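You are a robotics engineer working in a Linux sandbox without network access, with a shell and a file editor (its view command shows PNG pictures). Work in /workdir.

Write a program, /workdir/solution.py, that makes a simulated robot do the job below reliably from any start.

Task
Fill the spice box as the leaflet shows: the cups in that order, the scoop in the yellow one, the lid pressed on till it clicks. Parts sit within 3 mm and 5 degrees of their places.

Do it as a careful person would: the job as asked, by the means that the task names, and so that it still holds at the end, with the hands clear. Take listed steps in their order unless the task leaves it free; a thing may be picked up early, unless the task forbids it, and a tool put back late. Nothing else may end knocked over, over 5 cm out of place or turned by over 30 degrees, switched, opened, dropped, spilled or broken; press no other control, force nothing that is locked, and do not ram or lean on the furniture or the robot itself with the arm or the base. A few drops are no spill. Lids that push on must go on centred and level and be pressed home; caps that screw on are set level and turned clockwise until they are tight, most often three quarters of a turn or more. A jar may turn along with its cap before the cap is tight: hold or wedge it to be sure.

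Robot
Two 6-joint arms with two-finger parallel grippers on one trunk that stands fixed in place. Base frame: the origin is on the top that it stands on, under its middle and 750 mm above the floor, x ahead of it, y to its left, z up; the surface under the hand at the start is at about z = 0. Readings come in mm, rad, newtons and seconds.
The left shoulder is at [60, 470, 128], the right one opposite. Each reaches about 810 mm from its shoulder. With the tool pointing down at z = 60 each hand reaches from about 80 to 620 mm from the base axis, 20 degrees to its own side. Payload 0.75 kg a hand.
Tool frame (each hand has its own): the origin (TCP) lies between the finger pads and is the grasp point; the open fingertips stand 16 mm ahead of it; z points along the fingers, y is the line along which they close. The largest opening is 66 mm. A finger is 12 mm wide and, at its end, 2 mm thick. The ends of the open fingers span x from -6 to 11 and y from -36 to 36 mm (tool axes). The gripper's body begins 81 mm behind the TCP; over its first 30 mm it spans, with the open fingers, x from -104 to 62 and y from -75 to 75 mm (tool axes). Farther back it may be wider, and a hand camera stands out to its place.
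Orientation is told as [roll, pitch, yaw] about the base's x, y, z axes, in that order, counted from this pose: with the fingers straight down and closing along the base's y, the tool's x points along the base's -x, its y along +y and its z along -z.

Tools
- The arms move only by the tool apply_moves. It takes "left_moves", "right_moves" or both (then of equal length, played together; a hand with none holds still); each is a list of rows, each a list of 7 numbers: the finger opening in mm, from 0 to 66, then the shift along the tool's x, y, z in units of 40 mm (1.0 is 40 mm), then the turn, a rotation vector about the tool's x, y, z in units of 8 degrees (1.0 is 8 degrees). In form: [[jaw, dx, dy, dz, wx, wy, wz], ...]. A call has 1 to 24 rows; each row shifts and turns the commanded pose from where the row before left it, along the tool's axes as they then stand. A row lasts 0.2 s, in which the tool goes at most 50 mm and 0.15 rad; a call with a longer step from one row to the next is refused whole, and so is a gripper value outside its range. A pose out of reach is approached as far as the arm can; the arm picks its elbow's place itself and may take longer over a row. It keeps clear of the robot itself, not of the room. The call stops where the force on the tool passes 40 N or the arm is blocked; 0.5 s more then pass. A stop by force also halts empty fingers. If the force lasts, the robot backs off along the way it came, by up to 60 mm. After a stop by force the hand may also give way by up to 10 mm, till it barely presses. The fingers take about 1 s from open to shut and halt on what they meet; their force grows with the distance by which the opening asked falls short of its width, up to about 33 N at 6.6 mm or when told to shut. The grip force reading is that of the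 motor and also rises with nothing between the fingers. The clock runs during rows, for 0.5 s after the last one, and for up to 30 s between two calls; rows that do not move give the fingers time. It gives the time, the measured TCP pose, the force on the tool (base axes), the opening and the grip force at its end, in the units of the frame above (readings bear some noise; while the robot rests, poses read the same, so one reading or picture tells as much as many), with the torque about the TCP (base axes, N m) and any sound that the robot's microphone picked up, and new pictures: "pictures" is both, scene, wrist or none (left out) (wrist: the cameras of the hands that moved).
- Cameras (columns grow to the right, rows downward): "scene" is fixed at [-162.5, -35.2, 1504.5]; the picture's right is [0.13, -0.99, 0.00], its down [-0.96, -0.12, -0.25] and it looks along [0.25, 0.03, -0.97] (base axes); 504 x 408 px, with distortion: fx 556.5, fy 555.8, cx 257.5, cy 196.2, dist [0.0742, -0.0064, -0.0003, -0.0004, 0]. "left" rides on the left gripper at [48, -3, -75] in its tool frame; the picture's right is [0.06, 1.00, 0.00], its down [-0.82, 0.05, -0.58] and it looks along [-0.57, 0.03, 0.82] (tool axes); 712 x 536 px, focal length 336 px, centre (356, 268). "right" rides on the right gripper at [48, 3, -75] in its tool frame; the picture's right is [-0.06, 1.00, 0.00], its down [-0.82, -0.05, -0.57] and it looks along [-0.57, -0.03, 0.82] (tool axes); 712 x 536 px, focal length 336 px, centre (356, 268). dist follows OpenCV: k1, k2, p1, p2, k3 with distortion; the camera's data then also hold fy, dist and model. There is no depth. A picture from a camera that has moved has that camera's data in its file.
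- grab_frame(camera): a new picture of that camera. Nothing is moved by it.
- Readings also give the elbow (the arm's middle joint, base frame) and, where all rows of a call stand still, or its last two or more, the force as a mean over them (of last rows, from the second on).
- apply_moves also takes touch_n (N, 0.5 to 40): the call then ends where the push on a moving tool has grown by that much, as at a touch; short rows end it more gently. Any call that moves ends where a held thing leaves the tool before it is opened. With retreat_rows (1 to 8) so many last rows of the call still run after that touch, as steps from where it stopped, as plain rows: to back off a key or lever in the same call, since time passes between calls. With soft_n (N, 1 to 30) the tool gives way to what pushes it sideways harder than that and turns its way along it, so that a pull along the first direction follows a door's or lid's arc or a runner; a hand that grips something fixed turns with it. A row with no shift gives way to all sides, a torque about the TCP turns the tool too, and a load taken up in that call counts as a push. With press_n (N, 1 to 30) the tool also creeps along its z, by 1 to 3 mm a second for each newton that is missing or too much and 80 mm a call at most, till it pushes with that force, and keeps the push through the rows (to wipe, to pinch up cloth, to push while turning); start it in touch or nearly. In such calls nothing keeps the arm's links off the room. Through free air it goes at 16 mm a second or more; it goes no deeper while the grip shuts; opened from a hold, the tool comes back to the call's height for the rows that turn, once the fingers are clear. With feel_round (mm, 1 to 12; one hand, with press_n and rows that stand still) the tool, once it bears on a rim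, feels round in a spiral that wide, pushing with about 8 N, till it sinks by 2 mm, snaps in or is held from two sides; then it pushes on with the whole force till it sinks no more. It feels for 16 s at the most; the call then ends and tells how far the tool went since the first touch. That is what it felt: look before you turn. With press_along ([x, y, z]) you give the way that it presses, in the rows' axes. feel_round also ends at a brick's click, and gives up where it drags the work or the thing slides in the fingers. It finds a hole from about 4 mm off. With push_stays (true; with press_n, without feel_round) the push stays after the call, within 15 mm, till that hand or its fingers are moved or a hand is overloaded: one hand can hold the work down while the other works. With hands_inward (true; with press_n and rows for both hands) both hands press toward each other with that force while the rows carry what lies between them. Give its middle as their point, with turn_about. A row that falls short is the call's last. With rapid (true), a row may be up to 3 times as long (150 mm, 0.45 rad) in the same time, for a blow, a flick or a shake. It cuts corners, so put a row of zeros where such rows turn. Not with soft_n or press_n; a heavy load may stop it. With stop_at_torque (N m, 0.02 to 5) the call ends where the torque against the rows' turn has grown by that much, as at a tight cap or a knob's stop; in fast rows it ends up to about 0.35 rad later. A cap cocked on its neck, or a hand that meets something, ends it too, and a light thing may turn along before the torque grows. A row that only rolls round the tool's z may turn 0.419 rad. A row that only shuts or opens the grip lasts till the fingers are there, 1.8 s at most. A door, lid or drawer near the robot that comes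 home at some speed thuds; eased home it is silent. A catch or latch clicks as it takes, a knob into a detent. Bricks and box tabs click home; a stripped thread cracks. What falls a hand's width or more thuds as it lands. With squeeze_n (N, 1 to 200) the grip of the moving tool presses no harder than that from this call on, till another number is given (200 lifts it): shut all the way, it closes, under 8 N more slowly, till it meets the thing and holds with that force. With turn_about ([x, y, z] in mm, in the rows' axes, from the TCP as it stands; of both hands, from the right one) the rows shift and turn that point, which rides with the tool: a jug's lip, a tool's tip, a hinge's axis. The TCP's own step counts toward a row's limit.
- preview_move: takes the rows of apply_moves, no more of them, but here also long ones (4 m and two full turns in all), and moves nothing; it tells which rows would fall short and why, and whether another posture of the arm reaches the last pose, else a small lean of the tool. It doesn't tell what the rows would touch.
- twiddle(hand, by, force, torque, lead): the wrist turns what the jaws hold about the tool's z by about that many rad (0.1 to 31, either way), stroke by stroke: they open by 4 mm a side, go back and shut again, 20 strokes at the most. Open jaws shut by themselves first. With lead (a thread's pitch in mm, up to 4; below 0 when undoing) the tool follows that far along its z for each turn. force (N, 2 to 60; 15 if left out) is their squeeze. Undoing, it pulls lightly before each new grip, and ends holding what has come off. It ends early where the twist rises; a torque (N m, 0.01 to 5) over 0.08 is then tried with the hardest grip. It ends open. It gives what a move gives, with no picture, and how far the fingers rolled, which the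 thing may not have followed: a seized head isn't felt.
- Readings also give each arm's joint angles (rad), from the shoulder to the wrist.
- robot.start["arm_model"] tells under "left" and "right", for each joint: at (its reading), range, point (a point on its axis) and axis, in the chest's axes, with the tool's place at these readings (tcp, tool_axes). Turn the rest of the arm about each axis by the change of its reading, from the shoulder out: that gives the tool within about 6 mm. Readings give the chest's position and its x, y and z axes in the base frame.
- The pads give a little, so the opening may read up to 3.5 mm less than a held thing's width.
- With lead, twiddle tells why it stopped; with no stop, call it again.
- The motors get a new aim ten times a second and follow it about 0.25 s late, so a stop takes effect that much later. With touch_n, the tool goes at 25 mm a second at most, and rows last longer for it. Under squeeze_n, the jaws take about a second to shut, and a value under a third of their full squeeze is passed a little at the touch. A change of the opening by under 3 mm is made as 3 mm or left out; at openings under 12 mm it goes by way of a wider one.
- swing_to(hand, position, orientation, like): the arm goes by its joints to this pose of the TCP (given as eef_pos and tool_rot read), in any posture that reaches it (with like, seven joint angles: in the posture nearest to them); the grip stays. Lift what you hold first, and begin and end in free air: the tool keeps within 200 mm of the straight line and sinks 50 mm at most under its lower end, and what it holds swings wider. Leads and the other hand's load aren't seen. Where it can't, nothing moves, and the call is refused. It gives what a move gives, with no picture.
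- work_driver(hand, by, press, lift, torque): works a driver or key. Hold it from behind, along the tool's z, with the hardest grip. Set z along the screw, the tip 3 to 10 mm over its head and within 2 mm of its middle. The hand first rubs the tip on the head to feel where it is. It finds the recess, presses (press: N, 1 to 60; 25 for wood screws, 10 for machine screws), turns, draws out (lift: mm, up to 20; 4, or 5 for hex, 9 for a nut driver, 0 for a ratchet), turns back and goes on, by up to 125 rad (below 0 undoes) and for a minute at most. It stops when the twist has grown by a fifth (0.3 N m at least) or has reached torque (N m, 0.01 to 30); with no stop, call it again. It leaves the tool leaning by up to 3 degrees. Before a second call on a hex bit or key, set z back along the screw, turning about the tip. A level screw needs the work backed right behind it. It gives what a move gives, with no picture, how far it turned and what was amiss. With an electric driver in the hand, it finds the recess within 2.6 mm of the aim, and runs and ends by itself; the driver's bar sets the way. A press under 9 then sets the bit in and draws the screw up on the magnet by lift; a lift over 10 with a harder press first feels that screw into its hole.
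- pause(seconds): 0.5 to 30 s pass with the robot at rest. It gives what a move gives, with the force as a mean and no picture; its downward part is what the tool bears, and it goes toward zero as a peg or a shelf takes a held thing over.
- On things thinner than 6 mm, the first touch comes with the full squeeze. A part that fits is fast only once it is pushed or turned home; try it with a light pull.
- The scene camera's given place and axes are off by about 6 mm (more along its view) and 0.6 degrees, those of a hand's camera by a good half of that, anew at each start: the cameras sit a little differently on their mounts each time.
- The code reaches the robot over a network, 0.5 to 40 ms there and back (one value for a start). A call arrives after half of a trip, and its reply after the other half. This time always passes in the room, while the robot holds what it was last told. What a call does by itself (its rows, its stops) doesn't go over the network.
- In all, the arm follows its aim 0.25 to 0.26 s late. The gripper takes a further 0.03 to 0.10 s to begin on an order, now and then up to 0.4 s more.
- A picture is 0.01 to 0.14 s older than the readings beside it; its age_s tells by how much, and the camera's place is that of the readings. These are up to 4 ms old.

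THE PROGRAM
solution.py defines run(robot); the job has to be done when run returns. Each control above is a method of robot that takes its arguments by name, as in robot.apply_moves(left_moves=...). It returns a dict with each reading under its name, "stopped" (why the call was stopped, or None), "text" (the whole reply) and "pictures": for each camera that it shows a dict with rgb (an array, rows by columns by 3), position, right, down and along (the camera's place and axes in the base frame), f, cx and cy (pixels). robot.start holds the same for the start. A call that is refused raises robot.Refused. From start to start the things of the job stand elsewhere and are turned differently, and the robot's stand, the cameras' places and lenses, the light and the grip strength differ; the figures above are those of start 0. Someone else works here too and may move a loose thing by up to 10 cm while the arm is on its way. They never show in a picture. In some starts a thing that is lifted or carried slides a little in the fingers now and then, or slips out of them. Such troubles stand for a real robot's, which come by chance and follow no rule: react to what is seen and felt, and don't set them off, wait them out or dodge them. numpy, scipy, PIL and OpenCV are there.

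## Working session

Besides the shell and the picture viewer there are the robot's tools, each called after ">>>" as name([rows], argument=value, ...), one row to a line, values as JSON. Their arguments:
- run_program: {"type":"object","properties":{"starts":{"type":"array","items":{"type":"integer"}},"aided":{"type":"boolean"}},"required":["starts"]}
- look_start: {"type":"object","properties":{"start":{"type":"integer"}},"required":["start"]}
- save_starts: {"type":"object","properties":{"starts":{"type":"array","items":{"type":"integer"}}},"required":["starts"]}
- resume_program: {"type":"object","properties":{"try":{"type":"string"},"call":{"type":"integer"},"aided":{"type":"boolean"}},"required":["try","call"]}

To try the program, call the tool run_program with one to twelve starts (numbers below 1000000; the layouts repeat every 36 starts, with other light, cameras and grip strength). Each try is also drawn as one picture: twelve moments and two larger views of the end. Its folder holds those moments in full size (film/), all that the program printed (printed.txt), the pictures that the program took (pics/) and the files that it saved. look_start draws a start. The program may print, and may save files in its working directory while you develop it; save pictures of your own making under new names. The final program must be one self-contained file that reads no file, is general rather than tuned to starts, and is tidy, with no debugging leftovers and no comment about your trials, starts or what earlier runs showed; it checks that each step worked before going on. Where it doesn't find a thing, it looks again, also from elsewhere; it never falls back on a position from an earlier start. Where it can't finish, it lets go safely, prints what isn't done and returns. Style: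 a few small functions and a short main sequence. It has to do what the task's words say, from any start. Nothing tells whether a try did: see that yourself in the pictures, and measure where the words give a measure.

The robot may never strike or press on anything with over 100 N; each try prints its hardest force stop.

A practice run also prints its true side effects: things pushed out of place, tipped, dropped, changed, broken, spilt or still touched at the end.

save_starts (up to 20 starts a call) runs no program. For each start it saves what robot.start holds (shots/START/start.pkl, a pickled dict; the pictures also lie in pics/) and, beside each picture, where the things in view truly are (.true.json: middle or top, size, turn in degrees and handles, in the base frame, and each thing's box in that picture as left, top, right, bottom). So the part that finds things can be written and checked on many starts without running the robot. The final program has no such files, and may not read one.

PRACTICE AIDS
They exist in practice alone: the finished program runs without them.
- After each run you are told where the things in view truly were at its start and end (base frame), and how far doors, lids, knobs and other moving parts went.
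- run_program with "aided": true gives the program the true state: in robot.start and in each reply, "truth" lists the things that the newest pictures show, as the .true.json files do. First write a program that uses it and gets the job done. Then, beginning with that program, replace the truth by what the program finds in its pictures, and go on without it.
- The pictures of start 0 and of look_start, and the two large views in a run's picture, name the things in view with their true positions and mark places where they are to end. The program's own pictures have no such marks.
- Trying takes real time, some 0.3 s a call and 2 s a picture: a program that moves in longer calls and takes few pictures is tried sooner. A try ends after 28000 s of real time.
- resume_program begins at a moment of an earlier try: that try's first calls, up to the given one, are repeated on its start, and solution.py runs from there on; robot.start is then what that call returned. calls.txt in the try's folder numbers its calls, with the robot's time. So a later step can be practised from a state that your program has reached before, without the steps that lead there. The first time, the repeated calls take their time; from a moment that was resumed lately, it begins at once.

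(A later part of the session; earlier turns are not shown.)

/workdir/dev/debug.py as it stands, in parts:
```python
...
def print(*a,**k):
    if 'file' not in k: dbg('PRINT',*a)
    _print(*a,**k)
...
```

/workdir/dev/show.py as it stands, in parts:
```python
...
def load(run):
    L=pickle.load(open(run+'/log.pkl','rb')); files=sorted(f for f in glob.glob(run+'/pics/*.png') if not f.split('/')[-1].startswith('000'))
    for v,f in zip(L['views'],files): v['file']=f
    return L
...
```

```bash
cd /workdir && cat src/p5_job.py
```

```text
# ---------------------------------------------------------------- the job

# Survey poses of an arm, in degrees and mm: its bearing inward, the wrist's reach, the camera's bearing, the lean.
SURVEY = [(15, 290, -60, 20), (15, 290, 90, 20), (15, 420, 115, 0), (15, 420, -25, 20),
          (45, 420, 5, 20), (45, 420, 145, 0), (45, 290, 120, 20), (45, 290, -30, 20),
          (70, 290, -5, 20), (70, 290, 145, 20), (70, 420, 170, 0), (70, 420, 30, 20)]
REST = (5, 330, 5, 0)
PARTS = [*SLOTS, 'scoop', 'lid']
LAST_CUP = list(SLOTS)[-1]


def lookout(arm, bearing, reach, yaw, lean):
    """The tool's pose for a line of SURVEY."""
    axes = tool_axes(-arm.side * np.radians(yaw), np.radians(lean))
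    wrist = at_height(arm.shoulder, 250 + HAND) + reach * heading(-arm.side * np.radians(bearing))
    return wrist + HAND * axes[:, 2], axes


def slot(name):
    """A part's pose in the filled box, from the middle of the box's foot.

    The yaw of a ring cup is the hand's: toward that middle, with one finger turned clear of the cup before it.
    """
    seat = SEAT[kind_of(name)] * UP
    if SLOTS.get(name) is None:
        return Pose(seat, SCOOP_YAW if name == 'scoop' else None)
    bearing = np.radians(SLOTS[name])
    return Pose(seat + RING_RADIUS * heading(bearing), bearing + np.radians(180 if name == LAST_CUP else 189))


class Job:
    """What is known of the table, and the steps of the work."""

    def __init__(self, robot):
        self.arms = [Arm(robot, 'left'), Arm(robot, 'right')]
        self.at_work = set(self.arms)      # arms that are away from their rest
        self.loose = {}                    # poses of the box and of the parts outside it
        self.seated = {}                   # poses of the parts in the box, from its middle
        self.lost = {'box', *PARTS}        # what has to be looked for
        self.in_hand = None                # the name, the plan and the foot (tool axes) of the part last gone for
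        self.barred = set()                # parts with a grasp that the arm could not reach
        self.back = np.inf                 # the x that the hands keep in front of; the leaflet stands behind it

    # -- getting about

    @property
    def box(self):
        return self.loose['box'].place

    def obstacles(self, *but):
        parts = [(*pose.place[:2], *np.add(SIZE[kind_of(name)], [100 * (name in self.lost), 0]))
                 for name, pose in self.loose.items() if name not in but]
        return np.array(ROBOT + parts, float)

    def clear(self, arm):
        """Lift an empty hand over everything on the table."""
        lacking = 105 - arm.pose()[0][2]
        if lacking > 10:
            arm.rise(lacking)
        if arm.opening < 66:
            arm.grip(66)
        arm.renew_aim()

    def rest(self, arm):
        if arm in self.at_work:
            self.clear(arm)
            arm.follow(best_route(arm, *lookout(arm, *REST), self.obstacles(), self.back))
            self.at_work.discard(arm)

    def travel(self, arm, place, axes):
        """Take an empty hand to a pose, with the other arm out of the way."""
        for other in self.at_work - {arm}:
            self.rest(other)
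        self.at_work.add(arm)
        self.clear(arm)
        arm.follow(best_route(arm, place, axes, self.obstacles(), self.back))

    # -- finding things

    def floor(self, name, place):
        """The height that a part's foot has at a place."""
        inside = name != 'box' and 'box' in self.loose and apart(place, self.box) < 89
        return SEAT[kind_of(name)] if inside else 0.

    def record(self, name, pose):
        self.loose[name] = Pose(at_height(pose.place, self.floor(name, pose.place)), pose.yaw if name == 'scoop' else None)
        self.seated.pop(name, None)
        self.lost.discard(name)
        if name == 'box' and self.back == np.inf:
            self.back = pose.place[0] + 110

    def pose_of(self, name):
        if name in self.seated:
            return Pose(self.box + self.seated[name].place, self.seated[name].yaw)
        return self.loose[name]

    def plausible(self, sighting):
        """Whether a sighting stands at a fitting height, and is no picture on the leaflet nor the lid taken for the box."""
        name, place = sighting.name, sighting.pose.place
        if place[0] > self.back + 50 and abs(place[1] - self.box[1]) < 230 and sighting.match.score < .6:
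            return False
        if name == 'box' and 'lid' not in self.lost and apart(place, self.pose_of('lid').place) < 100:
            return 'lid' in self.seated
        return abs(place[2] - self.floor(name, place)) < 7

    def note(self, sightings):
        """Take the poses of loose parts from a clear sighting or from two that agree; gives the names seen."""
        seen = set()
        for name in (name for name in ('lid', 'box', 'scoop', *SLOTS) if name not in self.seated):
            group = agreeing([s for s in sightings if self.plausible(s)], name, 6)
            if len(group) > 1 or any(s.match.score > .6 for s in group):
                best = max(group, key=lambda s: s.match.score * s.match.seen / np.linalg.norm(s.view.place - s.pose.place))
                self.record(name, best.pose)
                seen.add(name)
        return seen

    def survey(self):
        """Look over the table with both hands, calibrate the arms by those pictures and find the parts."""
        views = []
        for arm in self.arms:
            for line in SURVEY:
                self.travel(arm, *lookout(arm, *line))
                views.append(arm.look())
        for kinds, spread, within in ((('cup', 'lid'), (15, 15, .06, 0), 70), (RIMS, (4, 2.5, .01, 0), 8)):
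            sightings = [s for view in views for kind in kinds for s in sight(view, kind, 0., spread)]
            groups = [agreeing(sightings, name, within) for name in (*SLOTS, 'lid', 'box')]
            if sum(len(group) > 2 for group in groups) < 4:
                raise Failure('too few parts in sight to calibrate by')
            calibrate(self.arms, [group for group in groups if len(group) > 1])
            for view in views:
                view.update()
        self.note([s for view in views for s in sight_all(view)])

    def search(self, name):
        """Look for a part from the survey poses, beginning near where it was last."""
        if name in self.seated:
            self.loose[name] = self.pose_of(name)
            del self.seated[name]
        last = self.loose[name].place if name in self.loose else np.array([250., 0., 0.])
        lookouts, sightings = [(arm, *lookout(arm, *line)) for arm in self.arms for line in SURVEY], []
        for arm, place, axes in sorted(lookouts, key=lambda l: apart(l[1] - 60 * l[2][:, 0], last)):
            self.travel(arm, place, axes)
            sightings += sight_all(arm.look(), name)
            if name in self.note(sightings):
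                break
        else:
            raise Failure(f'the {name} is nowhere to be seen')
        pose = self.loose[name]
        if name not in ('box', 'lid') and apart(pose.place, self.box + slot(name).place) < 6:
            self.seated[name] = Pose(self.loose.pop(name).place - self.box, pose.yaw)
            self.hover(name, self.leg(name, kind_of(name), pose, pose))

    def find_box(self, view):
        """The box's place in a close picture, by its rim and the cups in it."""
        parts = [('box', np.zeros(3))] + [('cup', pose.place) for name, pose in self.seated.items() if name in SLOTS]
        rough = fit(view, outline(*parts), self.box, (2.5, 1, .002, 0), 14).place
        matches = [fit(view, outline(part), rough, (1.5, 1, 0, 0)) for part in parts]
        weights = [max(match.score - .33, 0) * match.seen ** 2 * SIZE[kind][0] for match, (kind, _) in zip(matches, parts)]
        if sum(weights) < .5:
            self.lost.add('box')
            raise Trouble('the box is not where it was')
        middle = np.average([match.place for match in matches], 0, weights)
        self.record('box', Pose(middle, None))
        return middle

    def inspect(self, view, name):
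        """Measure anew where the parts in the box sit; the named one has to be seen there."""
        self.lost.add(name)
        middle = self.find_box(view)
        rim = fit(view, outline(('box', np.zeros(3))), middle, (1, 1, 0, 0), 6)
        middle = (middle + 2 * rim.place) / 3 if rim.score > .4 else middle
        for part, pose in self.seated.items():
            found = track(view, part, Pose(middle + pose.place, pose.yaw))
            if found:
                self.seated[part] = Pose(at_height(found.place - middle, pose.place[2]), found.yaw)
                self.lost.discard(part)
        if name in self.lost:
            raise Trouble(f'the {name} is not in its place')

    def look_again(self, arm, name):
        """Check a part's pose from close by; gives how far it was off."""
        before, view = self.pose_of(name), arm.look()
        if name in self.seated:
            self.inspect(view, name)
        else:
            seen, found = self.note(sight_all(view)), track(view, name, before)
            if found:
                self.record(name, found)
            elif name not in seen:
                self.lost.add(name)
                return np.inf
        after = self.pose_of(name)
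        return apart(before.place, after.place) + (20 * abs(wrap(after.yaw - before.yaw)) if name == 'scoop' else 0)

    # -- places in the box

    def goal(self, name):
        """Where a part is to sit, from the box's middle; the scoop goes halfway with the cup that it lies in."""
        return slot(name).place + (at_height(self.seated['turmeric'].place, 0) / 2 if name == 'scoop' else 0)

    def off_by(self, name):
        """How far a seated part is from its slot, as a share of what is allowed."""
        pose = self.seated[name]
        turned = abs(wrap(pose.yaw - SCOOP_YAW)) if name == 'scoop' else 0
        return max(apart(pose.place, self.goal(name)) / 3, turned / np.radians(5))

    def roomiest(self, name):
        """The place near a cup's slot that leaves most room to the wall and to the cups around."""
        goal = slot(name).place
        others = np.array([pose.place[:2] for part, pose in self.seated.items() if part != name]).reshape(-1, 2)

        def merit(shift):
            place = goal[:2] + shift
            room = min(58.5 - np.hypot(*place), *(np.hypot(*(others - place).T) - 56), 1.2)
            return room - .25 * np.hypot(*shift)

        return goal + at_height(max(product(np.arange(-2, 2.1, .25), repeat=2), key=merit), 0)

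    # -- handling

    def leg(self, name, kind, source, target):
        """The best plan for one arm to take a part from source to target."""
        choices = [grasp for grasp in grasps(self.arms, kind, source, target) if (name, grasp) not in self.barred]
        obstacles = [self.obstacles(name, 'box' if pose.place[2] else None) for pose in (source, target)]
        if kind == 'cup' and source.place[2]:
            wall = [(*(self.box + 88 * heading(a))[:2], 1, SIZE['box'][1]) for a in np.radians(np.arange(0, 360, 4))]
            cups = [(*self.pose_of(part).place[:2], *SIZE['cup']) for part in self.seated if part != name]
            obstacles[0] = np.vstack([obstacles[0], *wall, *cups])
        return direct_plan(choices, source, target, obstacles, self.back, 40 if name == LAST_CUP and target.place[2] else 6)

    def plan(self, name):
        """How to take a part to its slot, or to a free spot first where no arm can do both ends well."""
        kind, source, target = kind_of(name), self.pose_of(name), Pose(self.box + slot(name).place, slot(name).yaw)
        best = self.leg(name, kind, source, target)
        total = best.cost
        if total > 12 and name not in self.seated:
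            for place in free_spots(kind, self.obstacles(name), self.back):
                spot = Pose(place, target.yaw if kind == 'scoop' else None)
                first = self.leg(name, kind, source, spot)
                cost = first.cost + 8 + (apart(place, source.place) + apart(place, target.place)) / 200
                if cost < total:
                    cost += self.leg(name, kind, spot, target).cost
                    best, total = (first, cost) if cost < total else (best, total)
        return best

    def stance(self, name, plan, above=0.):
        """The tool's pose so far above its grasp on a part."""
        pose = Pose(self.box + slot(name).place, None) if plan.grasp.kind == 'rim' else self.pose_of(name)
        place, axes = grasp_pose(plan.grasp, pose.place, pose.yaw + plan.grasp.flip if name == 'scoop' else plan.pick_yaw)
        return place + above * UP, axes

    def hover(self, name, plan):
        """Go over a part and look at it; gives how far it was off."""
        if plan.cost > 100:
            raise Failure(f'the {name} is out of reach')
        place, axes = self.stance(name, plan)
        self.in_hand = name, plan, None
        self.travel(plan.grasp.arm, at_height(place, 110), axes)
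        return self.look_again(plan.grasp.arm, name)

    def approach(self, name, plan):
        """Bring the fingers down to a part, looking twice on the way; gives False if it isn't where the plan had it."""
        arm, kind, floor = plan.grasp.arm, plan.grasp.kind, self.pose_of(name).place[2]
        if self.hover(name, plan) > 15 or name in self.seated and self.off_by(name) < .5:
            return False
        top = max(SIZE[kind_of(name)][1], SIZE['box'][1] - floor if floor else 0)
        arm.move(*self.stance(name, plan, top - TIP_HEIGHT[kind] + 16), step=14)
        if self.look_again(arm, name) > 5:
            return False
        opening = min(OPENING[kind], GRIP_WIDTH[kind] + 7) if floor and kind != 'lid' else OPENING[kind]
        if opening < 66:
            arm.grip(opening)
        if not arm.glide(*self.stance(name, plan), level=.7 if floor else 1.):
            raise Trouble(f'the fingers are blocked over the {name}')
        return True

    def grip(self, name, plan):
        """Shut the fingers on a part; gives its foot in tool axes."""
        arm, kind, pose = plan.grasp.arm, plan.grasp.kind, self.pose_of(name)
        arm.grip(0, SQUEEZE[kind])
        if abs(arm.read('finger_gap') - GRIP_WIDTH[kind]) > 2.5:
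            raise Trouble(f'the fingers missed the {name}')
        arm.held_width, (place, axes) = arm.read('finger_gap'), arm.pose()
        self.in_hand = name, plan, (pose.place - place) @ axes * [1, 0, 1]
        self.record(name, pose)
        return self.in_hand[2]

    def carry(self, name, plan, foot):
        """Lift a gripped part and take it over the plan's target."""
        arm, axes = plan.grasp.arm, tool_axes(plan.put_yaw, plan.grasp.lean)
        arm.rise(CARRY_HEIGHT - arm.point(foot)[2])
        arm.renew_aim()
        place = at_height(plan.target.place, CARRY_HEIGHT) - axes @ foot
        arm.follow(best_route(arm, place, axes, self.obstacles(name), self.back, SIZE[kind_of(name)][0]))
        arm.move(place - (CARRY_HEIGHT - 55) * UP, axes, 8)

    def park(self, name, plan, foot):
        """Set a gripped part on the free spot that is the plan's target."""
        arm, axes = plan.grasp.arm, tool_axes(plan.put_yaw, plan.grasp.lean)
        self.carry(name, plan, foot)
        arm.move(plan.target.place + 14 * UP - axes @ foot, axes, 10)
        arm.glide(plan.target.place, axes, foot, level=3)
        arm.grip(OPENING[plan.grasp.kind])
        self.record(name, Pose(plan.target.place, plan.put_yaw - plan.grasp.flip))

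    def line_up(self, arm, name, foot):
        """Hold a part level over its slot, by eye; gives its foot anew, the tool's axes and the box's middle."""
        for _ in range(4):
            view = arm.look()
            foot, tilt = held(view, kind_of(name), foot)
            middle, axes = self.find_box(view), turn(-tilt) @ arm.pose()[1]
            target = middle + at_height(slot(name).place, 54)
            if np.linalg.norm(tilt) < .03 and apart(target, arm.point(foot)) < 5:
                break
            arm.move(target - axes @ foot, axes, 6)
        return foot, axes, middle

    def seat(self, arm, name, foot):
        """Lower a held part into its slot."""
        goal = self.goal(name) + (2 if name == 'lid' else .5) * UP
        entry = at_height(self.roomiest(name) if name in SLOTS else goal, 37)
        for _ in range(3):
            foot, axes, middle = self.line_up(arm, name, foot)
            if arm.glide(middle + entry, axes, foot, high=2.5, step=6) and arm.glide(middle + goal, axes, foot, .8):
                return
            arm.rise(56 - arm.point(foot)[2], 8)
        raise Trouble(f'the {name} does not go in')

    def transfer(self, name):
        """One go at taking a part to its slot, or nearer to it."""
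        plan, was_seated = self.plan(name), name in self.seated
        if not self.approach(name, plan):
            return
        arm, foot = plan.grasp.arm, self.grip(name, plan)
        if was_seated:
            for above in (3, .5):
                arm.glide(self.box + self.goal(name) + above * UP, tool_axes(plan.put_yaw, plan.grasp.lean), foot)
        elif plan.target.place[2]:
            self.carry(name, plan, foot)
            self.seat(arm, name, foot)
        else:
            self.park(name, plan, foot)
            return
        if name == 'lid':
            press_home(arm)
        arm.grip(GRIP_WIDTH[plan.grasp.kind] + 5.5)
        del self.loose[name]
        self.seated[name] = slot(name)
        if name != 'lid':
            self.lost.add(name)
            self.clear(arm)
            self.inspect(arm.look(), name)

    def nudge(self, name):
        """Slide a seated cup to its slot by spreading the fingers inside its rim."""
        off = self.seated[name].place - slot(name).place
        place = Pose(self.box + slot(name).place, np.arctan2(off[1], off[0]) + np.pi / 2)
        plan = self.leg(name, 'rim', place, place)
        if self.approach(name, plan):
            arm = plan.grasp.arm
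            arm.grip(GRIP_WIDTH['rim'])
            arm.grip(OPENING['rim'])
            self.clear(arm)
            self.inspect(arm.look(), name)

    def recover(self):
        """After trouble: park what a hand still holds; what it has lost has to be looked for."""
        for arm in (arm for arm in self.arms if arm.opening == 0):
            name, plan, foot = self.in_hand
            if arm.held_width is None:
                arm.grip(GRIP_WIDTH[plan.grasp.kind] + 5.5)
                self.record(name, Pose(arm.pose()[0], 0.))
                self.lost.add(name)
                continue
            around, choices = self.obstacles(name), []
            for place in free_spots(kind_of(name), around, self.back):
                cost, yaw = best_yaw(plan.grasp, Pose(place, None), around, self.back)
                choices.append(Plan(cost + apart(place, arm.pose()[0]) / 100, plan.grasp, 0, yaw, Pose(place, None)))
            self.park(name, min(choices, key=lambda choice: choice.cost), foot)

    def next_step(self, name, leeway):
        """What has to be done next for a part to sit in the box, and those before it; None if nothing."""
        for part in ('box', *PARTS[:PARTS.index(name) + 1]):
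            if part in self.lost:
                return self.search, part
            if part != 'box' and part not in self.seated:
                return self.transfer, part
        covered = {'scoop': ['turmeric'], 'lid': PARTS}.get(name, [])
        worst = max((part for part in self.seated if part not in covered), key=self.off_by, default=None)
        if worst and self.off_by(worst) > leeway:
            return self.nudge if worst in SLOTS else self.transfer, worst

    def put_in(self, name):
        """Go on until a part sits in its slot."""
        corrections = 0
        for _ in range(24):
            try:
                self.recover()
                step = self.next_step(name, np.clip(.4 + .1 * corrections, .62, 1))
                if step is None:
                    return
                corrections += step[1] in self.seated
                step[0](step[1])
            except Trouble as trouble:
                print(f'{name}: {trouble}')
                if isinstance(trouble, OutOfReach) and self.in_hand:
                    self.barred.add((self.in_hand[0], self.in_hand[1].grasp))
        raise Failure(f'the {name} could not be put in its place')

    def withdraw(self):
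        """Put down whatever is held and take both hands away."""
        for _ in range(3):
            try:
                self.recover()
                for arm in self.arms:
                    self.rest(arm)
                return
            except Trouble as trouble:
                print(f'withdrawing: {trouble}')


def held(view, kind, foot):
    """The held part's foot (tool axes) and its tilt, as the picture shows them; hides the part in the view."""
    place, axes = view.arm.pose(view.q)
    if kind == 'scoop':
        return foot, np.zeros(3)
    shape = outline((kind, np.zeros(3)))
    match = fit(view, shape, place + axes @ foot, (2, 3, .06, 0), 20)
    if match.score < .33 or np.linalg.norm(match.turned) > .25:
        raise Trouble(f'the {kind} is not as it should be in the fingers')
    if kind == 'cup':
        body = np.vstack([shape.points, shape.points * [1, 1, 0]]) * [1.08, 1.08, 1]
        view.hide(match.place + body @ turn(match.turned).T)
    return (match.place - place) @ axes, match.turned


def press_home(arm):
    """Press the held lid down, harder and harder, till it clicks."""
    def clicked():
        return 'snap' in arm.heard or 'click' in arm.heard

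    touch = arm.joints()
    for force in range(8, 48, 4):
        if not clicked():
            arm.press(touch, force)
    arm.press(arm.joints(), 0)
    if not clicked():
        raise Trouble('the lid does not click')


def run(robot):
    job, to_do = Job(robot), list(PARTS)
    try:
        job.survey()
        while to_do:
            job.put_in(to_do[0])
            to_do.pop(0)
    except (Trouble, Failure, robot.Refused) as reason:
        print(f'Stopped: {reason}. Not done: {", ".join(to_do)}.')
    job.withdraw()
```

```bash
cd /workdir && cat dev/build.sh dev/show.py dev/g1.py dev/sum.sh; ls runs/022_start49 | head; grep -n "" runs/022_start49/out.txt | sed -n 1,10p; grep -n "scoop" runs/022_start49/out.txt | head -40
```

```text
#!/bin/bash
cd /workdir; cat src/p1_head.py src/p2_arm.py src/p3_view.py src/p4_plan.py src/p5_job.py > dev/core.py
if [ "$1" = final ]; then cp dev/core.py solution.py; else cat dev/core.py dev/debug.py > solution.py; fi
python3 -m py_compile solution.py && wc -l dev/core.py
python3 dev/lint.py
"""show.py RUN call call ... : pictures taken at these calls, with the matched points"""
import sys,pickle,glob; sys.path.insert(0,'/workdir/dev')
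from core import *
def load(run):
    L=pickle.load(open(run+'/log.pkl','rb')); files=sorted(f for f in glob.glob(run+'/pics/*.png') if not f.split('/')[-1].startswith('000'))
    for v,f in zip(L['views'],files): v['file']=f
    return L
if __name__=='__main__':
    ims=[];run=None
    for a in sys.argv[1:]:
        if '_' in a: run='/workdir/runs/'+a; L=load(run); continue
        v=min(L['views'],key=lambda v:abs(v['n']-int(a))); im=cv2.imread(v['file'])
        for k,(s,p,sp,re,m) in enumerate(v['fits']):
            m=Fit(*m)
            if m.pixels is None or (m.score<.4 and re in(7,14) and sp[0]>=4): continue
            col=[(255,0,255),(0,255,0),(255,255,0),(0,128,255)][k%4]
            for x in m.pixels: cv2.circle(im,(int(round(x[0])),int(round(x[1]))),1,col,-1)
            c=m.pixels.mean(0); cv2.putText(im,'%.2f/%.2f'%(m.score,m.seen),(int(c[0])-30,int(c[1])+12*(k%3)),0,.45,col,1)
        cv2.putText(im,'#%d'%v['n'],(5,525),0,.7,(255,255,255),2); ims.append(im)
    cols=2 if len(ims) in(2,4) else 3 if len(ims)>1 else 1
    while len(ims)%cols: ims.append(ims[0]*0)
    out=np.vstack([np.hstack(ims[i:i+cols]) for i in range(0,len(ims),cols)])
    if cols==3: out=cv2.resize(out,None,fx=.8,fy=.8,interpolation=cv2.INTER_AREA)
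    cv2.imwrite('/workdir/pics/show.png',out)
import sys,pickle,types; sys.path.insert(0,'/workdir/dev')
from show import *
import core
np.set_printoptions(precision=1,suppress=True,linewidth=200)
def mkview(L,v,arms):
    a=arms[v['arm']]; a.errors=v['errors']; w=View.__new__(View); pic=v['pic']
    if 'q' in v: w.q=v['q']
    else:
        place,axes=camera_pose(pic); axes=axes@a.mount[1].T; w.q=inverse(place-axes@a.mount[0]-a.shoulder,axes)
    w.arm,w.gap,w.rgb,w.f,w.middle=a,v['gap'],cv2.imread(v['file'])[:,:,::-1].copy(),pic['f'],np.array([pic['cx'],pic['cy']])-.5
    w.update(); return w
def inspections(run):
    L=load('/workdir/runs/'+run); arms={n:Arm(types.SimpleNamespace(start=L['start']),n) for n in('left','right')}
    for v in L['views']:
        if v['gap']<60: continue
        T={n:np.array(t['centre'][:2]) for n,t in v['truth'].items()}
        F=[f for f in v['fits'] if f[3] in(14,) and f[2][0]<3 and len(f[0][0])>=96]
        if not F or 'box' not in T: continue
        w=mkview(L,v,arms); box=at_height(F[0][4][0],0); D=[]
        for n in SLOTS:
            if n in T and apart(T[n],T['box'])<70:
                m=fit(w,outline(('cup',np.zeros(3))),box+at_height(T[n]-T['box'],4),(1.5,1,0,0),8)
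                if m.score>.5 and m.seen>.6: D.append(m.place-at_height(T[n]-T['box'],4))
        if len(D)>=2: yield v,w,np.mean(D,0)
if __name__=='__main__':
  for run in sys.argv[1:]:
    last=None
    for v,w,c in inspections(run):
        if last is not None and np.linalg.norm(w.place-last)<12: continue
        last=w.place
        look=at_height(w.axes[:,2],0); R=about_z(-np.arctan2(look[1],look[0])); out=[]
        for sp in((1,.3,0,0),(1,2,0,0)):
            m=fit(w,outline(('box',np.zeros(3))),c,sp,5); out.append('%s %.2f/%.2f'%(R@(m.place-c),m.score,m.seen))
        sh=outline(('box',np.zeros(3))); rays=w.rays(m.pixels)@w.axes.T; P=w.place+rays*(45.3+c[2]-w.place[2])/rays[:,2:]-c; P=P@R.T
        ang=np.degrees(np.arctan2(P[:,1],P[:,0])); r=np.hypot(P[:,0],P[:,1])
        print(v['n'],v['arm'][0],'eye',(R@(w.place-c)).round(),'z %.1f'%c[2],*out,'r far/side/near',*['%.1f'%np.median(r[k]) if k.sum()>3 else '-' for k in(abs(ang)<45,(abs(ang)>60)&(abs(ang)<120),abs(ang)>135)])
#!/bin/bash
# sum.sh RUN : one-screen summary of a batch
for d in /workdir/runs/$1_start*; do echo "== $(basename $d) plans: $(grep -c ' plan ' $d/out.txt) nudges: $(grep -c '> nudge' $d/out.txt) parks: $(grep -c '> park' $d/out.txt) searches: $(grep -c '> search' $d/out.txt) snap at: $(grep -m1 -o 'press [0-9]* snap' $d/out.txt)"; grep -E "PRINT|END|Error" $d/out.txt | cut -c1-220 | sed 's/  */ /g; s/ 0\. *\]/]/g'; done
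calls.txt
film
film.png
log.pkl
out.txt
pics
printed.txt
solution.py
1:   0 #0  > survey
2:   4 #2   follow  r 11 [ 387.8 -441.7  249.7] e [-1.  -0.4 -0.3] x [ 2  3 -4 -1  1 -2] -+-0-- F [-5.9, -0.5, -1.6]
3:   8 #4   follow  l 14 [306.3 335.5 264. ] e [ 0.4 -0.3  1.9] x [ 3  3  5 -4  1  2] +-+-+- F [7.6, -2.6, 3.3]
4:   9 #6   look view 0 left
5:  17 #8   follow  l 28 [338.1 464.1 266.9] e [-2.1  0.3  4.9] x [-1 12  5  0 -6 -2] +-++-+ F [5.2, -2.3, 2.4]
6:  18 #10   look view 1 left
7:  20 #11   follow  l 9 [464.1 361.3 248.8] e [-1.6 -0.4 -1.2] x [  2   5 -12  -1   5  -3] -+--++ F [-10.8, 3.3, -7.0]
8:  21 #13   look view 2 left
9:  28 #15   follow  l 27 [403.4 331.5 260.1] e [-0.1 -1.  -1.9] x [ 2 -4 -2  2 -1 -2] -++-+- F [1.9, -0.4, 2.6]
10:  29 #17   look view 3 left
423: 540 #358  > put_in scoop
424: 540 #358   plan scoop cost 5.1 right lean 24 flip False yaws [-21. -90.] from [ 195. -455.    0.] to [316. -23.  31.]
425: 540 #358   > approach scoop
436: 559 #369   PRINT scoop: stopped in row 2 (right hand): the force on the tool passed its limit at 50 N (the readings are from after the stop); the commanded pose is now the measured one
437: 559 #369   plan scoop cost 5.2 right lean 24 flip False yaws [-21. -90.] from [ 195. -455.    0.] to [316. -23.  31.]
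438: 559 #369   > approach scoop
451: 576 #382   PRINT scoop: stopped in row 3 (right hand): the force on the tool passed its limit at 46 N (the readings are from after the stop); the commanded pose is now the measured one
452: 576 #382   plan scoop cost 5.3 right lean 24 flip False yaws [-21. -90.] from [ 195. -455.    0.] to [316. -23.  31.]
453: 576 #382   > approach scoop
465: 592 #394   PRINT scoop: stopped in row 3 (right hand): the force on the tool passed its limit at 40 N (the readings are from after the stop); the commanded pose is now the measured one
466: 592 #394   plan scoop cost 5.2 right lean 24 flip False yaws [-21. -90.] from [ 195. -455.    0.] to [316. -23.  31.]
467: 592 #394   > approach scoop
479: 607 #406   PRINT scoop: stopped in row 3 (right hand): the force on the tool passed its limit at 42 N (the readings are from after the stop); the commanded pose is now the measured one
480: 607 #406   plan scoop cost 5.2 right lean 24 flip False yaws [-21. -90.] from [ 195. -455.    0.] to [316. -23.  31.]
481: 607 #406   > approach scoop
494: 624 #419   PRINT scoop: stopped in row 2 (right hand): the force on the tool passed its limit at 51 N (the readings are from after the stop); the commanded pose is now the measured one
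495: 624 #419   plan scoop cost 5.3 right lean 24 flip False yaws [-21. -90.] from [ 195. -455.    0.] to [316. -23.  31.]
496: 624 #419   > approach scoop
508: 639 #431   PRINT scoop: stopped in row 3 (right hand): the force on the tool passed its limit at 40 N (the readings are from after the stop); the commanded pose is now the measured one
509: 639 #431   plan scoop cost 5.2 right lean 24 flip False yaws [-21. -90.] from [ 195. -455.    0.] to [316. -23.  31.]
510: 639 #431   > approach scoop
522: 655 #443   PRINT scoop: stopped in row 3 (right hand): the force on the tool passed its limit at 40 N (the readings are from after the stop); the commanded pose is now the measured one
523: 655 #443   plan scoop cost 5.1 right lean 24 flip False yaws [-21. -90.] from [ 195. -455.    0.] to [316. -23.  31.]
524: 655 #443   > approach scoop
536: 670 #455   PRINT scoop: stopped in row 3 (right hand): the force on the tool passed its limit at 44 N (the readings are from after the stop); the commanded pose is now the measured one
537: 670 #455   plan scoop cost 5.2 right lean 24 flip False yaws [-21. -90.] from [ 195. -455.    0.] to [316. -23.  31.]
538: 670 #455   > approach scoop
551: 687 #468   PRINT scoop: stopped in row 3 (right hand): the force on the tool passed its limit at 40 N (the readings are from after the stop); the commanded pose is now the measured one
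552: 687 #468   plan scoop cost 5.1 right lean 24 flip False yaws [-21. -90.] from [ 195. -455.    0.] to [316. -23.  31.]
553: 687 #468   > approach scoop
566: 704 #481   PRINT scoop: stopped in row 3 (right hand): the force on the tool passed its limit at 40 N (the readings are from after the stop); the commanded pose is now the measured one
567: 704 #481   plan scoop cost 5.3 right lean 24 flip False yaws [-21. -90.] from [ 195. -455.    0.] to [316. -23.  31.]
568: 704 #481   > approach scoop
580: 719 #493   PRINT scoop: stopped in row 3 (right hand): the force on the tool passed its limit at 40 N (the readings are from after the stop); the commanded pose is now the measured one
581: 719 #493   plan scoop cost 5.2 right lean 24 flip False yaws [-21. -90.] from [ 195. -455.    0.] to [316. -23.  31.]
582: 719 #493   > approach scoop
594: 734 #505   PRINT scoop: stopped in row 3 (right hand): the force on the tool passed its limit at 40 N (the readings are from after the stop); the commanded pose is now the measured one
595: 734 #505   plan scoop cost 5.2 right lean 24 flip False yaws [-21. -90.] from [ 195. -455.    0.] to [316. -23.  31.]
596: 734 #505   > approach scoop
609: 751 #518   PRINT scoop: stopped in row 2 (right hand): the force on the tool passed its limit at 42 N (the readings are from after the stop); the commanded pose is now the measured one
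```

View /workdir/runs/022_start49/film.png

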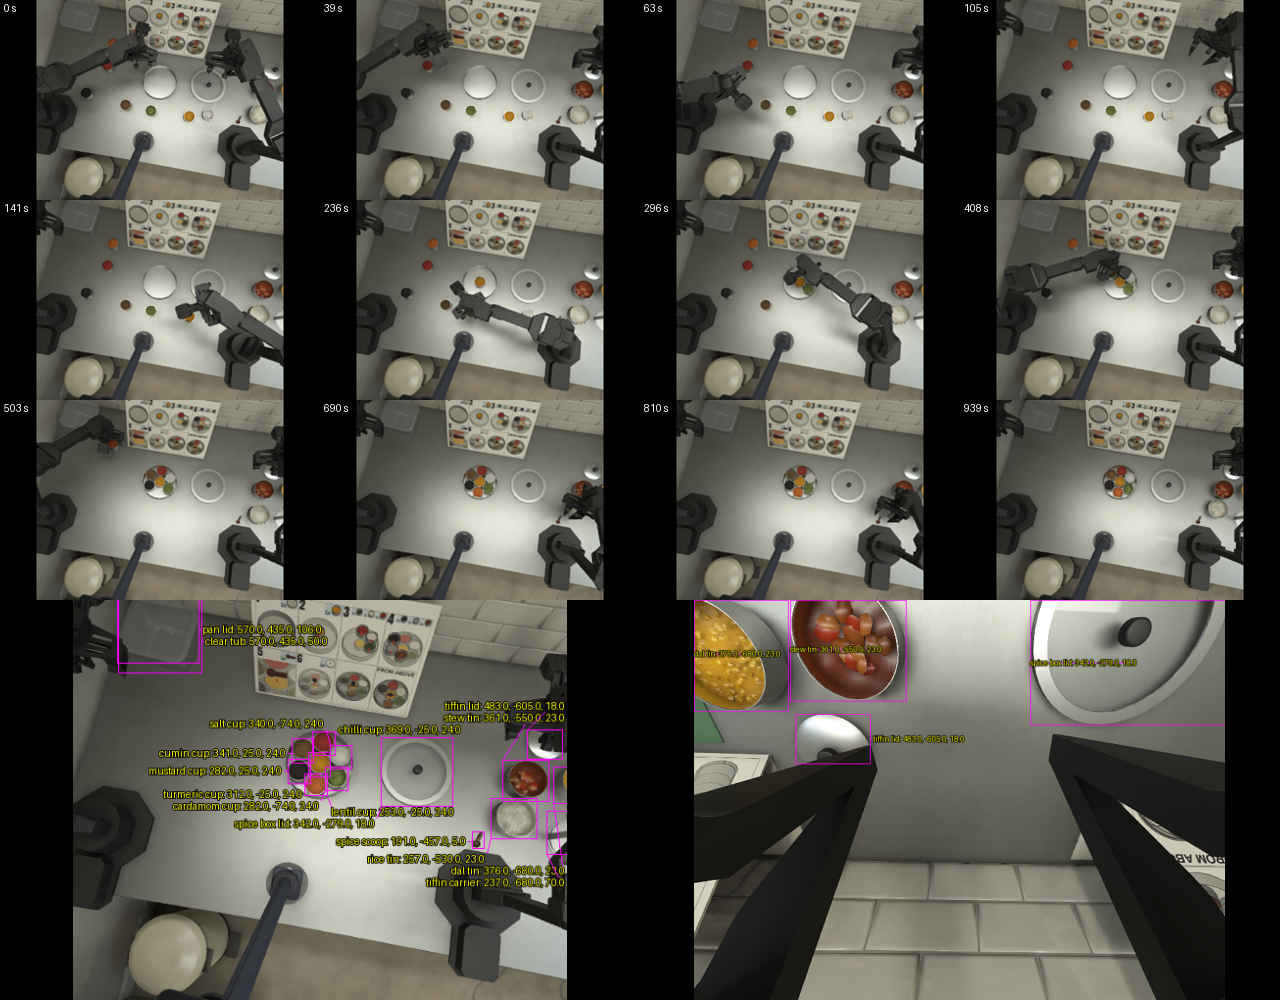

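```bash
cd /workdir && sed -n 423,452p runs/022_start49/out.txt | cut -c1-200; python3 dev/show.py 022_start49 362 366; cat dev/debug.py
```

```text
 540 #358  > put_in scoop
 540 #358   plan scoop cost 5.1 right lean 24 flip False yaws [-21. -90.] from [ 195. -455.    0.] to [316. -23.  31.]
 540 #358   > approach scoop
 546 #360    follow  l 25 [388.9 441.1 247.6] e [ 0.2 -0.1 -2.4] x [ 0 -3 -5  0  4  3] ++--++ F [-8.9, -0.8, -6.2]
 550 #361    follow  r 12 [ 209.6 -458.9  110. ] e [ 0.5  1.1 -0. ] x [-8 -1  1  0  2 -6] --++-+ F [7.1, 0.7, 1.0]
 551 #363    look view 55 right
 551 #363    note scoo[3.7 2.2] yaw -21.0/-20.0
 554 #364    follow  r 8 [ 209.2 -459.6   48. ] e [0.8 0.4 5.6] x [ -4  21   7   2 -19 -30] -+++-- F [1.9, 1.3, 28.7]
 555 #366    look view 56 right
 555 #366    note scoo[4.1 2.1] yaw -21.0/-20.0
 557 #367    grip (24.0,) gap 24.0 0.0 [ 207.9 -459.8   43.4] F [0.6, -0.6, 4.8]
 558 #368    follow ~ r 2 [ 207.9 -458.6   40.8] e [-0.7  1.5  5.4] x [ -1  24   4  -6 -28 -22] -+++-- F [-7.5, 4.2, 33.7]
 559 #369    !! stopped stopped in row 2 (right hand): the force on the tool passed its limit at 50 N (the readings are from after the stop); the commanded pose is now the measured one
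 559 #369   PRINT scoop: stopped in row 2 (right hand): the force on the tool passed its limit at 50 N (the readings are from after the stop); the commanded pose is now the measured one
 559 #369   plan scoop cost 5.2 right lean 24 flip False yaws [-21. -90.] from [ 195. -455.    0.] to [316. -23.  31.]
 559 #369   > approach scoop
 561 #370    follow  r 7 [ 206.4 -459.6  105.2] e [-1.5 -1.6  0.2] x [ 7 14 -8  3  4 18] +---++ F [1.7, 1.0, -7.0]
 563 #371    grip (66,) gap 66.0 0.1 [ 207.  -459.7  106.5] F [3.2, 0.2, -5.7]
 565 #373    follow  r 2 [ 207.6 -459.9  109.6] e [-1.1  0.2 -0.4] x [-3  5 -5  1  2 -3] ++--+- F [-5.9, -0.1, -2.0]
 566 #375    look view 57 right
 566 #375    note scoo[3.9 2.1] yaw -21.1/-20.0
 569 #376    follow  r 8 [ 208.8 -460.    48.6] e [0.4 0.2 6.2] x [ -4  26   6   3 -21 -36] -+++-- F [-2.2, 0.0, 33.5]
 570 #378    look view 58 right
 570 #378    note scoo[3.9 2.2] yaw -21.1/-20.0
 572 #379    grip (24.0,) gap 24.4 0.5 [ 208.3 -459.2   43.6] F [-0.2, 1.5, 8.9]
 573 #380    follow ~ r 2 [ 208.6 -459.7   35.2] e [ 0.3  0.3 -0.4] x [-2 -1  3 -5 -5 -5] -++--- F [-0.2, 1.4, 8.1]
 574 #381    follow ~ r 2 [ 207.3 -460.7   29.6] e [-1.1 -1.   2.3] x [  3  12   1  -3 -14 -17] -+++-- F [-4.2, 1.7, 23.6]
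 576 #382    !! stopped stopped in row 3 (right hand): the force on the tool passed its limit at 46 N (the readings are from after the stop); the commanded pose is now the measured one
 576 #382   PRINT scoop: stopped in row 3 (right hand): the force on the tool passed its limit at 46 N (the readings are from after the stop); the commanded pose is now the measured one
 576 #382   plan scoop cost 5.3 right lean 24 flip False yaws [-21. -90.] from [ 195. -455.    0.] to [316. -23.  31.]


# ================================================================ development only
import pickle, traceback, functools, os
np.set_printoptions(precision=2,suppress=True,linewidth=220)
_OUT=open('out.txt','w'); _S={'t':0,'n':0,'truth':{},'depth':0,'views':[],'moves':[]}
def dbg(*a): print('%4.0f #%d'%(_S['t'],_S['n']),' '*_S['depth'],*a,file=_OUT,flush=True)
_print=print
def print(*a,**k):
    if 'file' not in k: dbg('PRINT',*a)
    _print(*a,**k)
class _Robot:
    def __init__(s,r): s.r=r; s.start=r.start; s.Refused=r.Refused; s.take(r.start)
    def take(s,o):
        _S['t']=o.get('t',_S['t'])
        for t in o.get('truth') or []: _S['truth'][t['name'].replace('spice ','').replace('box lid','lid').replace(' cup','')]=t
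    def __getattr__(s,k):
        def f(**a):
            o=getattr(s.r,k)(**a); _S['n']+=1; s.take(o)
            for key in('stopped','heard'):
                if o.get(key): dbg('!!',key,o[key])
            for key in o:
                if 'reach' in key or 'short' in key: dbg('!!',key,o[key])
            return o
        return f
def _wrap(owner,name,show,always=False):
    g=owner if isinstance(owner,dict) else None
    f=g[name] if g else getattr(owner,name)
    @functools.wraps(f)
    def w(*a,**k):
        if always: dbg('>',name,*[x for x in a if isinstance(x,str)])
        _S['depth']+=always
        try: r=f(*a,**k)
        finally: _S['depth']-=always
        if show:
            try: m=show(r,*a,**k)
            except Exception as e: m=['(debug failed)',repr(e)]
            if m: dbg(name,*m)
        return r
    if g: g[name]=w
    else: setattr(owner,name,w)
def _T(n):
    t=_S['truth'].get(n); return None if t is None else np.array([*t['centre'][:2],t['centre'][2]-SIZE[kind_of(n)][1]/2])
def _rel():
    b=_T('box'); o=[]
    for n in PARTS:
        if _T(n) is not None and b is not None and apart(_T(n),b)<89: o.append('%s%s%s'%(n[:4],(_T(n)-b-slot(n).place).round(1),'' if not _S['truth'][n]['tilt'] else 't%d'%_S['truth'][n]['tilt'])+(' yaw %d'%_S['truth'][n]['yaw'] if n=='scoop' else ''))
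    return ' '.join(o)
def _look(v,arm):
    _S['views'].append(dict(n=_S['n'],arm=arm.name,errors=arm.errors.copy(),gap=arm.read('finger_gap'),q=v.q,pic=dict(f=v.f,cx=v.middle[0]+.5,cy=v.middle[1]+.5),truth=dict(_S['truth']),fits=[],t=_S['t']))
    v.log=_S['views'][-1]; return ['view',len(_S['views'])-1,arm.name]
def _fit(m,view,shape,place,spread,reach=8):
    if hasattr(view,'log') and len(view.log['fits'])<80: view.log['fits'].append((shape,place,spread,reach,m))
    if reach in(14,20,6) and spread[0]<3 or reach==8 and len(shape.points)==96: return [len(shape.points),'reach',reach,'at',m.place,'shift',m.place-place,'tilt',np.degrees(m.turned).round(1),'score %.2f seen %.2f'%(m.score,m.seen)]
def _follow(r,arm,path,insist=False):
    q=arm.joints(); e=arm.pose(q)[0]-arm.pose(path[-1])[0]; _S['moves'].append((_S['n'],arm.name,insist,arm.aim_sure,arm.held_width,np.array(path),arm.aim.copy(),arm.way.copy(),q))
    return ['~' if insist else '',arm.name[0],len(path),arm.pose()[0].round(1),'e',(about_z(-q[0])@e).round(1),'x',((arm.aim-q-lead(q,arm.way))*1e3).round().astype(int),''.join('-0+'[int(w)+1] for w in arm.way),'F',arm.read('force')]
_wrap(Arm,'glide',lambda r,arm,goal,axes,ahead=np.zeros(3),*x,**k:[r,'miss',(arm.point(ahead)-goal).round(1),'tilt',np.degrees(turn_between(axes,arm.pose()[1])).round(1)])
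_wrap(Arm,'press',lambda r,arm,q,f:[f,arm.heard,arm.pose()[0].round(1),'F',arm.read('force'),(arm.joints()*1e3).round(1)])
_wrap(Arm,'look',_look); _wrap(globals(),'fit',_fit); _wrap(Arm,'follow',_follow)
_wrap(Arm,'grip',lambda r,a,*x:[x,'gap',a.read('finger_gap'),a.read('grasp_force'),a.pose()[0].round(1),'F',a.read('force')])
_wrap(globals(),'calibrate',lambda r,arms,g:[{x[0].name:len(x) for x in g}]+['\n      %s %s %s %s'%(a.name,np.degrees(a.errors[:6]).round(2),a.errors[6:12].round(1),np.degrees(a.errors[12:]).round(2)) for a in arms])
_wrap(Job,'note',lambda r,j,*s:['%s%s'%(n[:4],(j.loose[n].place-(_T(n) if _T(n) is not None else 0))[:2].round(1))+(' yaw %.1f/%s'%(np.degrees(j.loose[n].yaw),_S['truth'].get(n,{}).get('yaw')) if n=='scoop' else '') for n in r] or ['nothing'])
_wrap(Job,'plan',lambda p,j,n:[n,'cost %.1f'%p.cost,p.grasp.arm.name,'lean',round(np.degrees(p.grasp.lean)),'flip',p.grasp.flip>0,'yaws',np.degrees([p.pick_yaw,p.put_yaw]).round(),'from',j.pose_of(n).place.round(),'to',p.target.place.round()])
_wrap(Job,'inspect',lambda r,j,v,n:[' '.join('%s%s'%(k[:4],(p.place-slot(k).place)[:2].round(1))+(' yaw %.1f'%np.degrees(p.yaw) if k=='scoop' else '') for k,p in j.seated.items()),'\n           TRUE',_rel()])
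for _n in('put_in','approach','line_up','search','park','nudge','survey'): _wrap(Job,_n,None,True)
_run=run
def run(robot):
    r=_Robot(robot)
    try: _run(r)
    except Exception as e: dbg(traceback.format_exc()); print('CRASH',repr(e))
    finally:
        dbg('END',_rel())
        for v in _S['views']: v['fits']=[(tuple(s),p,sp,re,tuple(m)) for s,p,sp,re,m in v['fits']]
        pickle.dump(dict(start=robot.start,views=_S['views'],moves=_S['moves']),open('log.pkl','wb'))
```

View /workdir/pics/show.png

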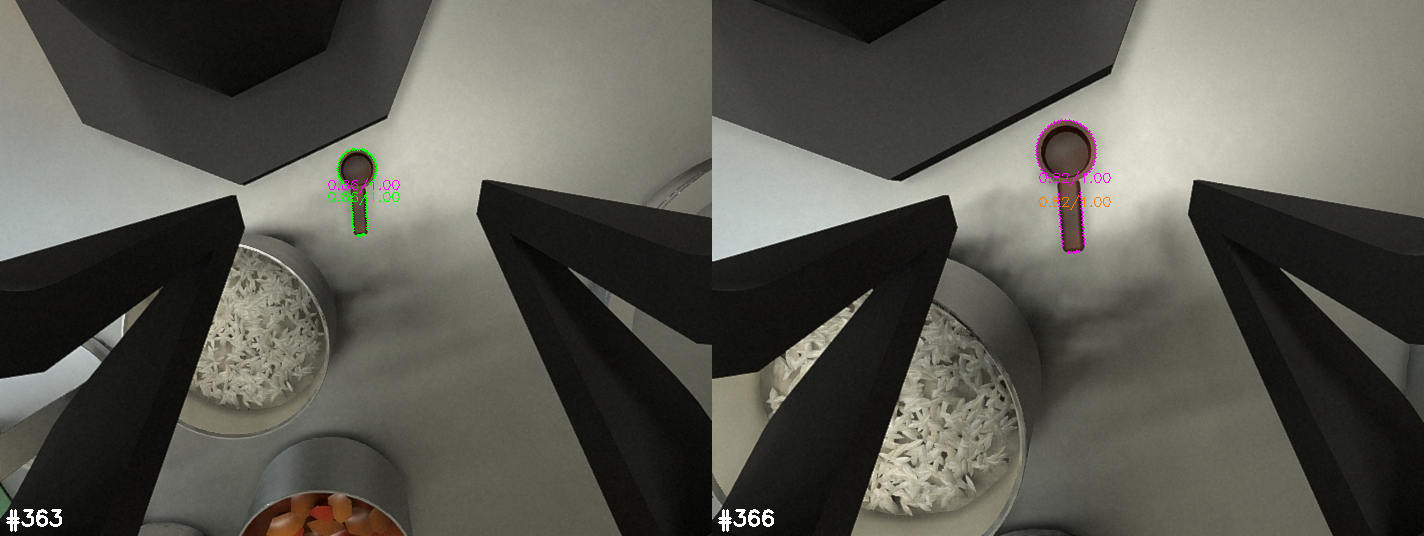

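```bash
cd /workdir && cat dev/pl.py dev/pl2.py; python3 - <<'E'
import json,glob,numpy as np
f=sorted(glob.glob('shots/13/pics/*.true.json')); print(f)
for x in f[-1:]:
    d=json.load(open(x)); 
    for t in (d if isinstance(d,list) else d.get('things',d)): print(t)
E
```

```text
import sys,pickle,types,time; sys.path.insert(0,'/workdir/dev')
from core import *
Lo=pickle.load(open('/workdir/dev/layouts.pkl','rb')); start=pickle.load(open('/workdir/shots/1/start.pkl','rb'))
def mk(s):
    L=Lo[s]; j=Job(types.SimpleNamespace(start=start))
    j.record('box',Pose(np.array(L['box']['centre']) if 'box' in L else np.array([310.,75 if s==22 else -25,0]),None))
    for n in PARTS: j.record(n,Pose(np.array(L[n]['centre'],float),np.radians(L[n]['yaw'])))
    return j
if __name__=='__main__':
  for s in map(int,sys.argv[1:]) if len(sys.argv)>1 else range(36):
    j=mk(s); o=[]
    for n in PARTS:
        for k in range(4):
            t=time.time(); p=j.plan(n); t=time.time()-t; g=p.grasp
            if p.cost>6 or not p.target.place[2] or k: o.append('%s:%s%s l%d c%.0f%s'%(n[:4],g.arm.name[0],'E' if g.kind=='ends' else '',round(np.degrees(g.lean)),p.cost,'' if p.target.place[2] else ' park%s %.0fs'%(p.target.place[:2].astype(int).tolist(),t)))
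            if p.target.place[2]: break
            j.record(n,p.target)
        del j.loose[n]; j.seated[n]=slot(n)
    print(s,' | '.join(o),flush=True)
from pl import *
np.set_printoptions(precision=1,suppress=True,linewidth=200)
def parts(arm,place,axes,hand,obstacles,back):
    q, points = arm.solve(place, axes), place + hand @ axes.T
    level = np.hypot(points[:, :1] - obstacles[:, 0], points[:, 1:2] - obstacles[:, 1]) - obstacles[:, 2]
    C=np.maximum(level, points[:, 2:] - obstacles[:, 3]); k=np.unravel_index(C.argmin(),C.shape)
    behind = (points[:, 0] - .577 * points[:, 2]).max() - max(back, place[0] - 10)
    return 'cl %.0f %s/%s q5 %.2f q4 %.2f behind %.0f str %.0f'%(C.min(),hand[k[0]],obstacles[k[1]],q[5],q[4],behind,np.linalg.norm(place - HAND * axes[:, 2] - arm.shoulder))
s=int(sys.argv[1]); n=sys.argv[2]; j=mk(s)
for m in PARTS[:PARTS.index(n)]: del j.loose[m]; j.seated[m]=slot(m)
src=j.loose[n]; print(src.place,np.degrees(src.yaw or 0),'bearing from right base',np.degrees(np.arctan2(src.place[1]+470,src.place[0]-60)))
R=[]
for g in grasps(j.arms,kind_of(n),src,Pose(np.zeros(3),src.yaw)):
    c,y=best_yaw(g,src,j.obstacles(n),j.back); R.append((c,g,y))
for c,g,y in sorted(R,key=lambda r:r[0])[:6]:
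    print('%.1f'%c,g.arm.name,g.kind,np.degrees([g.lean,g.flip,y]),parts(g.arm,*grasp_pose(g,src.place,y),hand_points(OPENING[g.kind]),j.obstacles(n),j.back))
['shots/13/pics/000_left.true.json', 'shots/13/pics/000_right.true.json', 'shots/13/pics/000_scene.true.json']
{'name': 'turmeric cup', 'centre': [160.0, -202.0, 20.0], 'size': [56.0, 56.0, 40.0], 'yaw': 150.0, 'tilt': 0, 'foot_top_z': [0.0, 40.0], 'box': [307, 229, 331, 255]}
{'name': 'chilli cup', 'centre': [349.0, 259.0, 20.0], 'size': [56.0, 56.0, 40.0], 'yaw': -141.0, 'tilt': 0, 'foot_top_z': [0.0, 40.0], 'box': [129, 166, 150, 184]}
{'name': 'salt cup', 'centre': [186.0, -295.0, 20.0], 'size': [56.0, 56.0, 40.0], 'yaw': 109.0, 'tilt': 0, 'foot_top_z': [0.0, 40.0], 'box': [344, 219, 369, 246]}
{'name': 'cardamom cup', 'centre': [155.0, -7.0, 20.0], 'size': [56.0, 56.0, 40.0], 'yaw': 56.0, 'tilt': 0, 'foot_top_z': [0.0, 40.0], 'box': [227, 231, 251, 257]}
{'name': 'lentil cup', 'centre': [476.0, 257.0, 20.0], 'size': [56.0, 56.0, 40.0], 'yaw': 76.0, 'tilt': 0, 'foot_top_z': [0.0, 40.0], 'box': [131, 115, 154, 140]}
{'name': 'mustard cup', 'centre': [188.0, 331.0, 20.0], 'size': [56.0, 56.0, 40.0], 'yaw': -82.0, 'tilt': 0, 'foot_top_z': [0.0, 40.0], 'box': [88, 217, 115, 243]}
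{'name': 'cumin cup', 'centre': [162.0, 124.0, 20.0], 'size': [56.0, 56.0, 40.0], 'yaw': -42.0, 'tilt': 0, 'foot_top_z': [0.0, 40.0], 'box': [173, 227, 198, 254]}
{'name': 'spice scoop', 'centre': [191.0, -457.0, 5.0], 'size': [44.0, 20.0, 10.0], 'yaw': -20.0, 'tilt': 0, 'foot_top_z': [0.0, 11.0], 'box': [416, 225, 425, 242]}
{'name': 'spice box lid', 'centre': [342.0, -278.0, 18.0], 'size': [185.0, 185.0, 36.0], 'yaw': -97.0, 'tilt': 0, 'foot_top_z': [0.0, 36.0], 'box': [309, 145, 382, 212]}
{'name': 'spice box', 'centre': [311.0, -25.0, 23.0], 'size': [178.0, 178.0, 46.0], 'yaw': -90.0, 'tilt': 0, 'foot_top_z': [0.0, 46.0], 'box': [212, 151, 283, 221]}
{'name': 'spice box leaflet', 'centre': [584.0, -25.0, 133.0], 'size': [420.0, 193.0, 265.0], 'yaw': -90.0, 'tilt': 0, 'foot_top_z': [0.0, 265.0], 'box': [159, 16, 337, 129]}
{'name': 'rice tin', 'centre': [231.0, -540.0, 23.0], 'size': [96.0, 96.0, 46.0], 'yaw': -90.0, 'tilt': 0, 'foot_top_z': [0.0, 46.0], 'box': [433, 196, 477, 237]}
```

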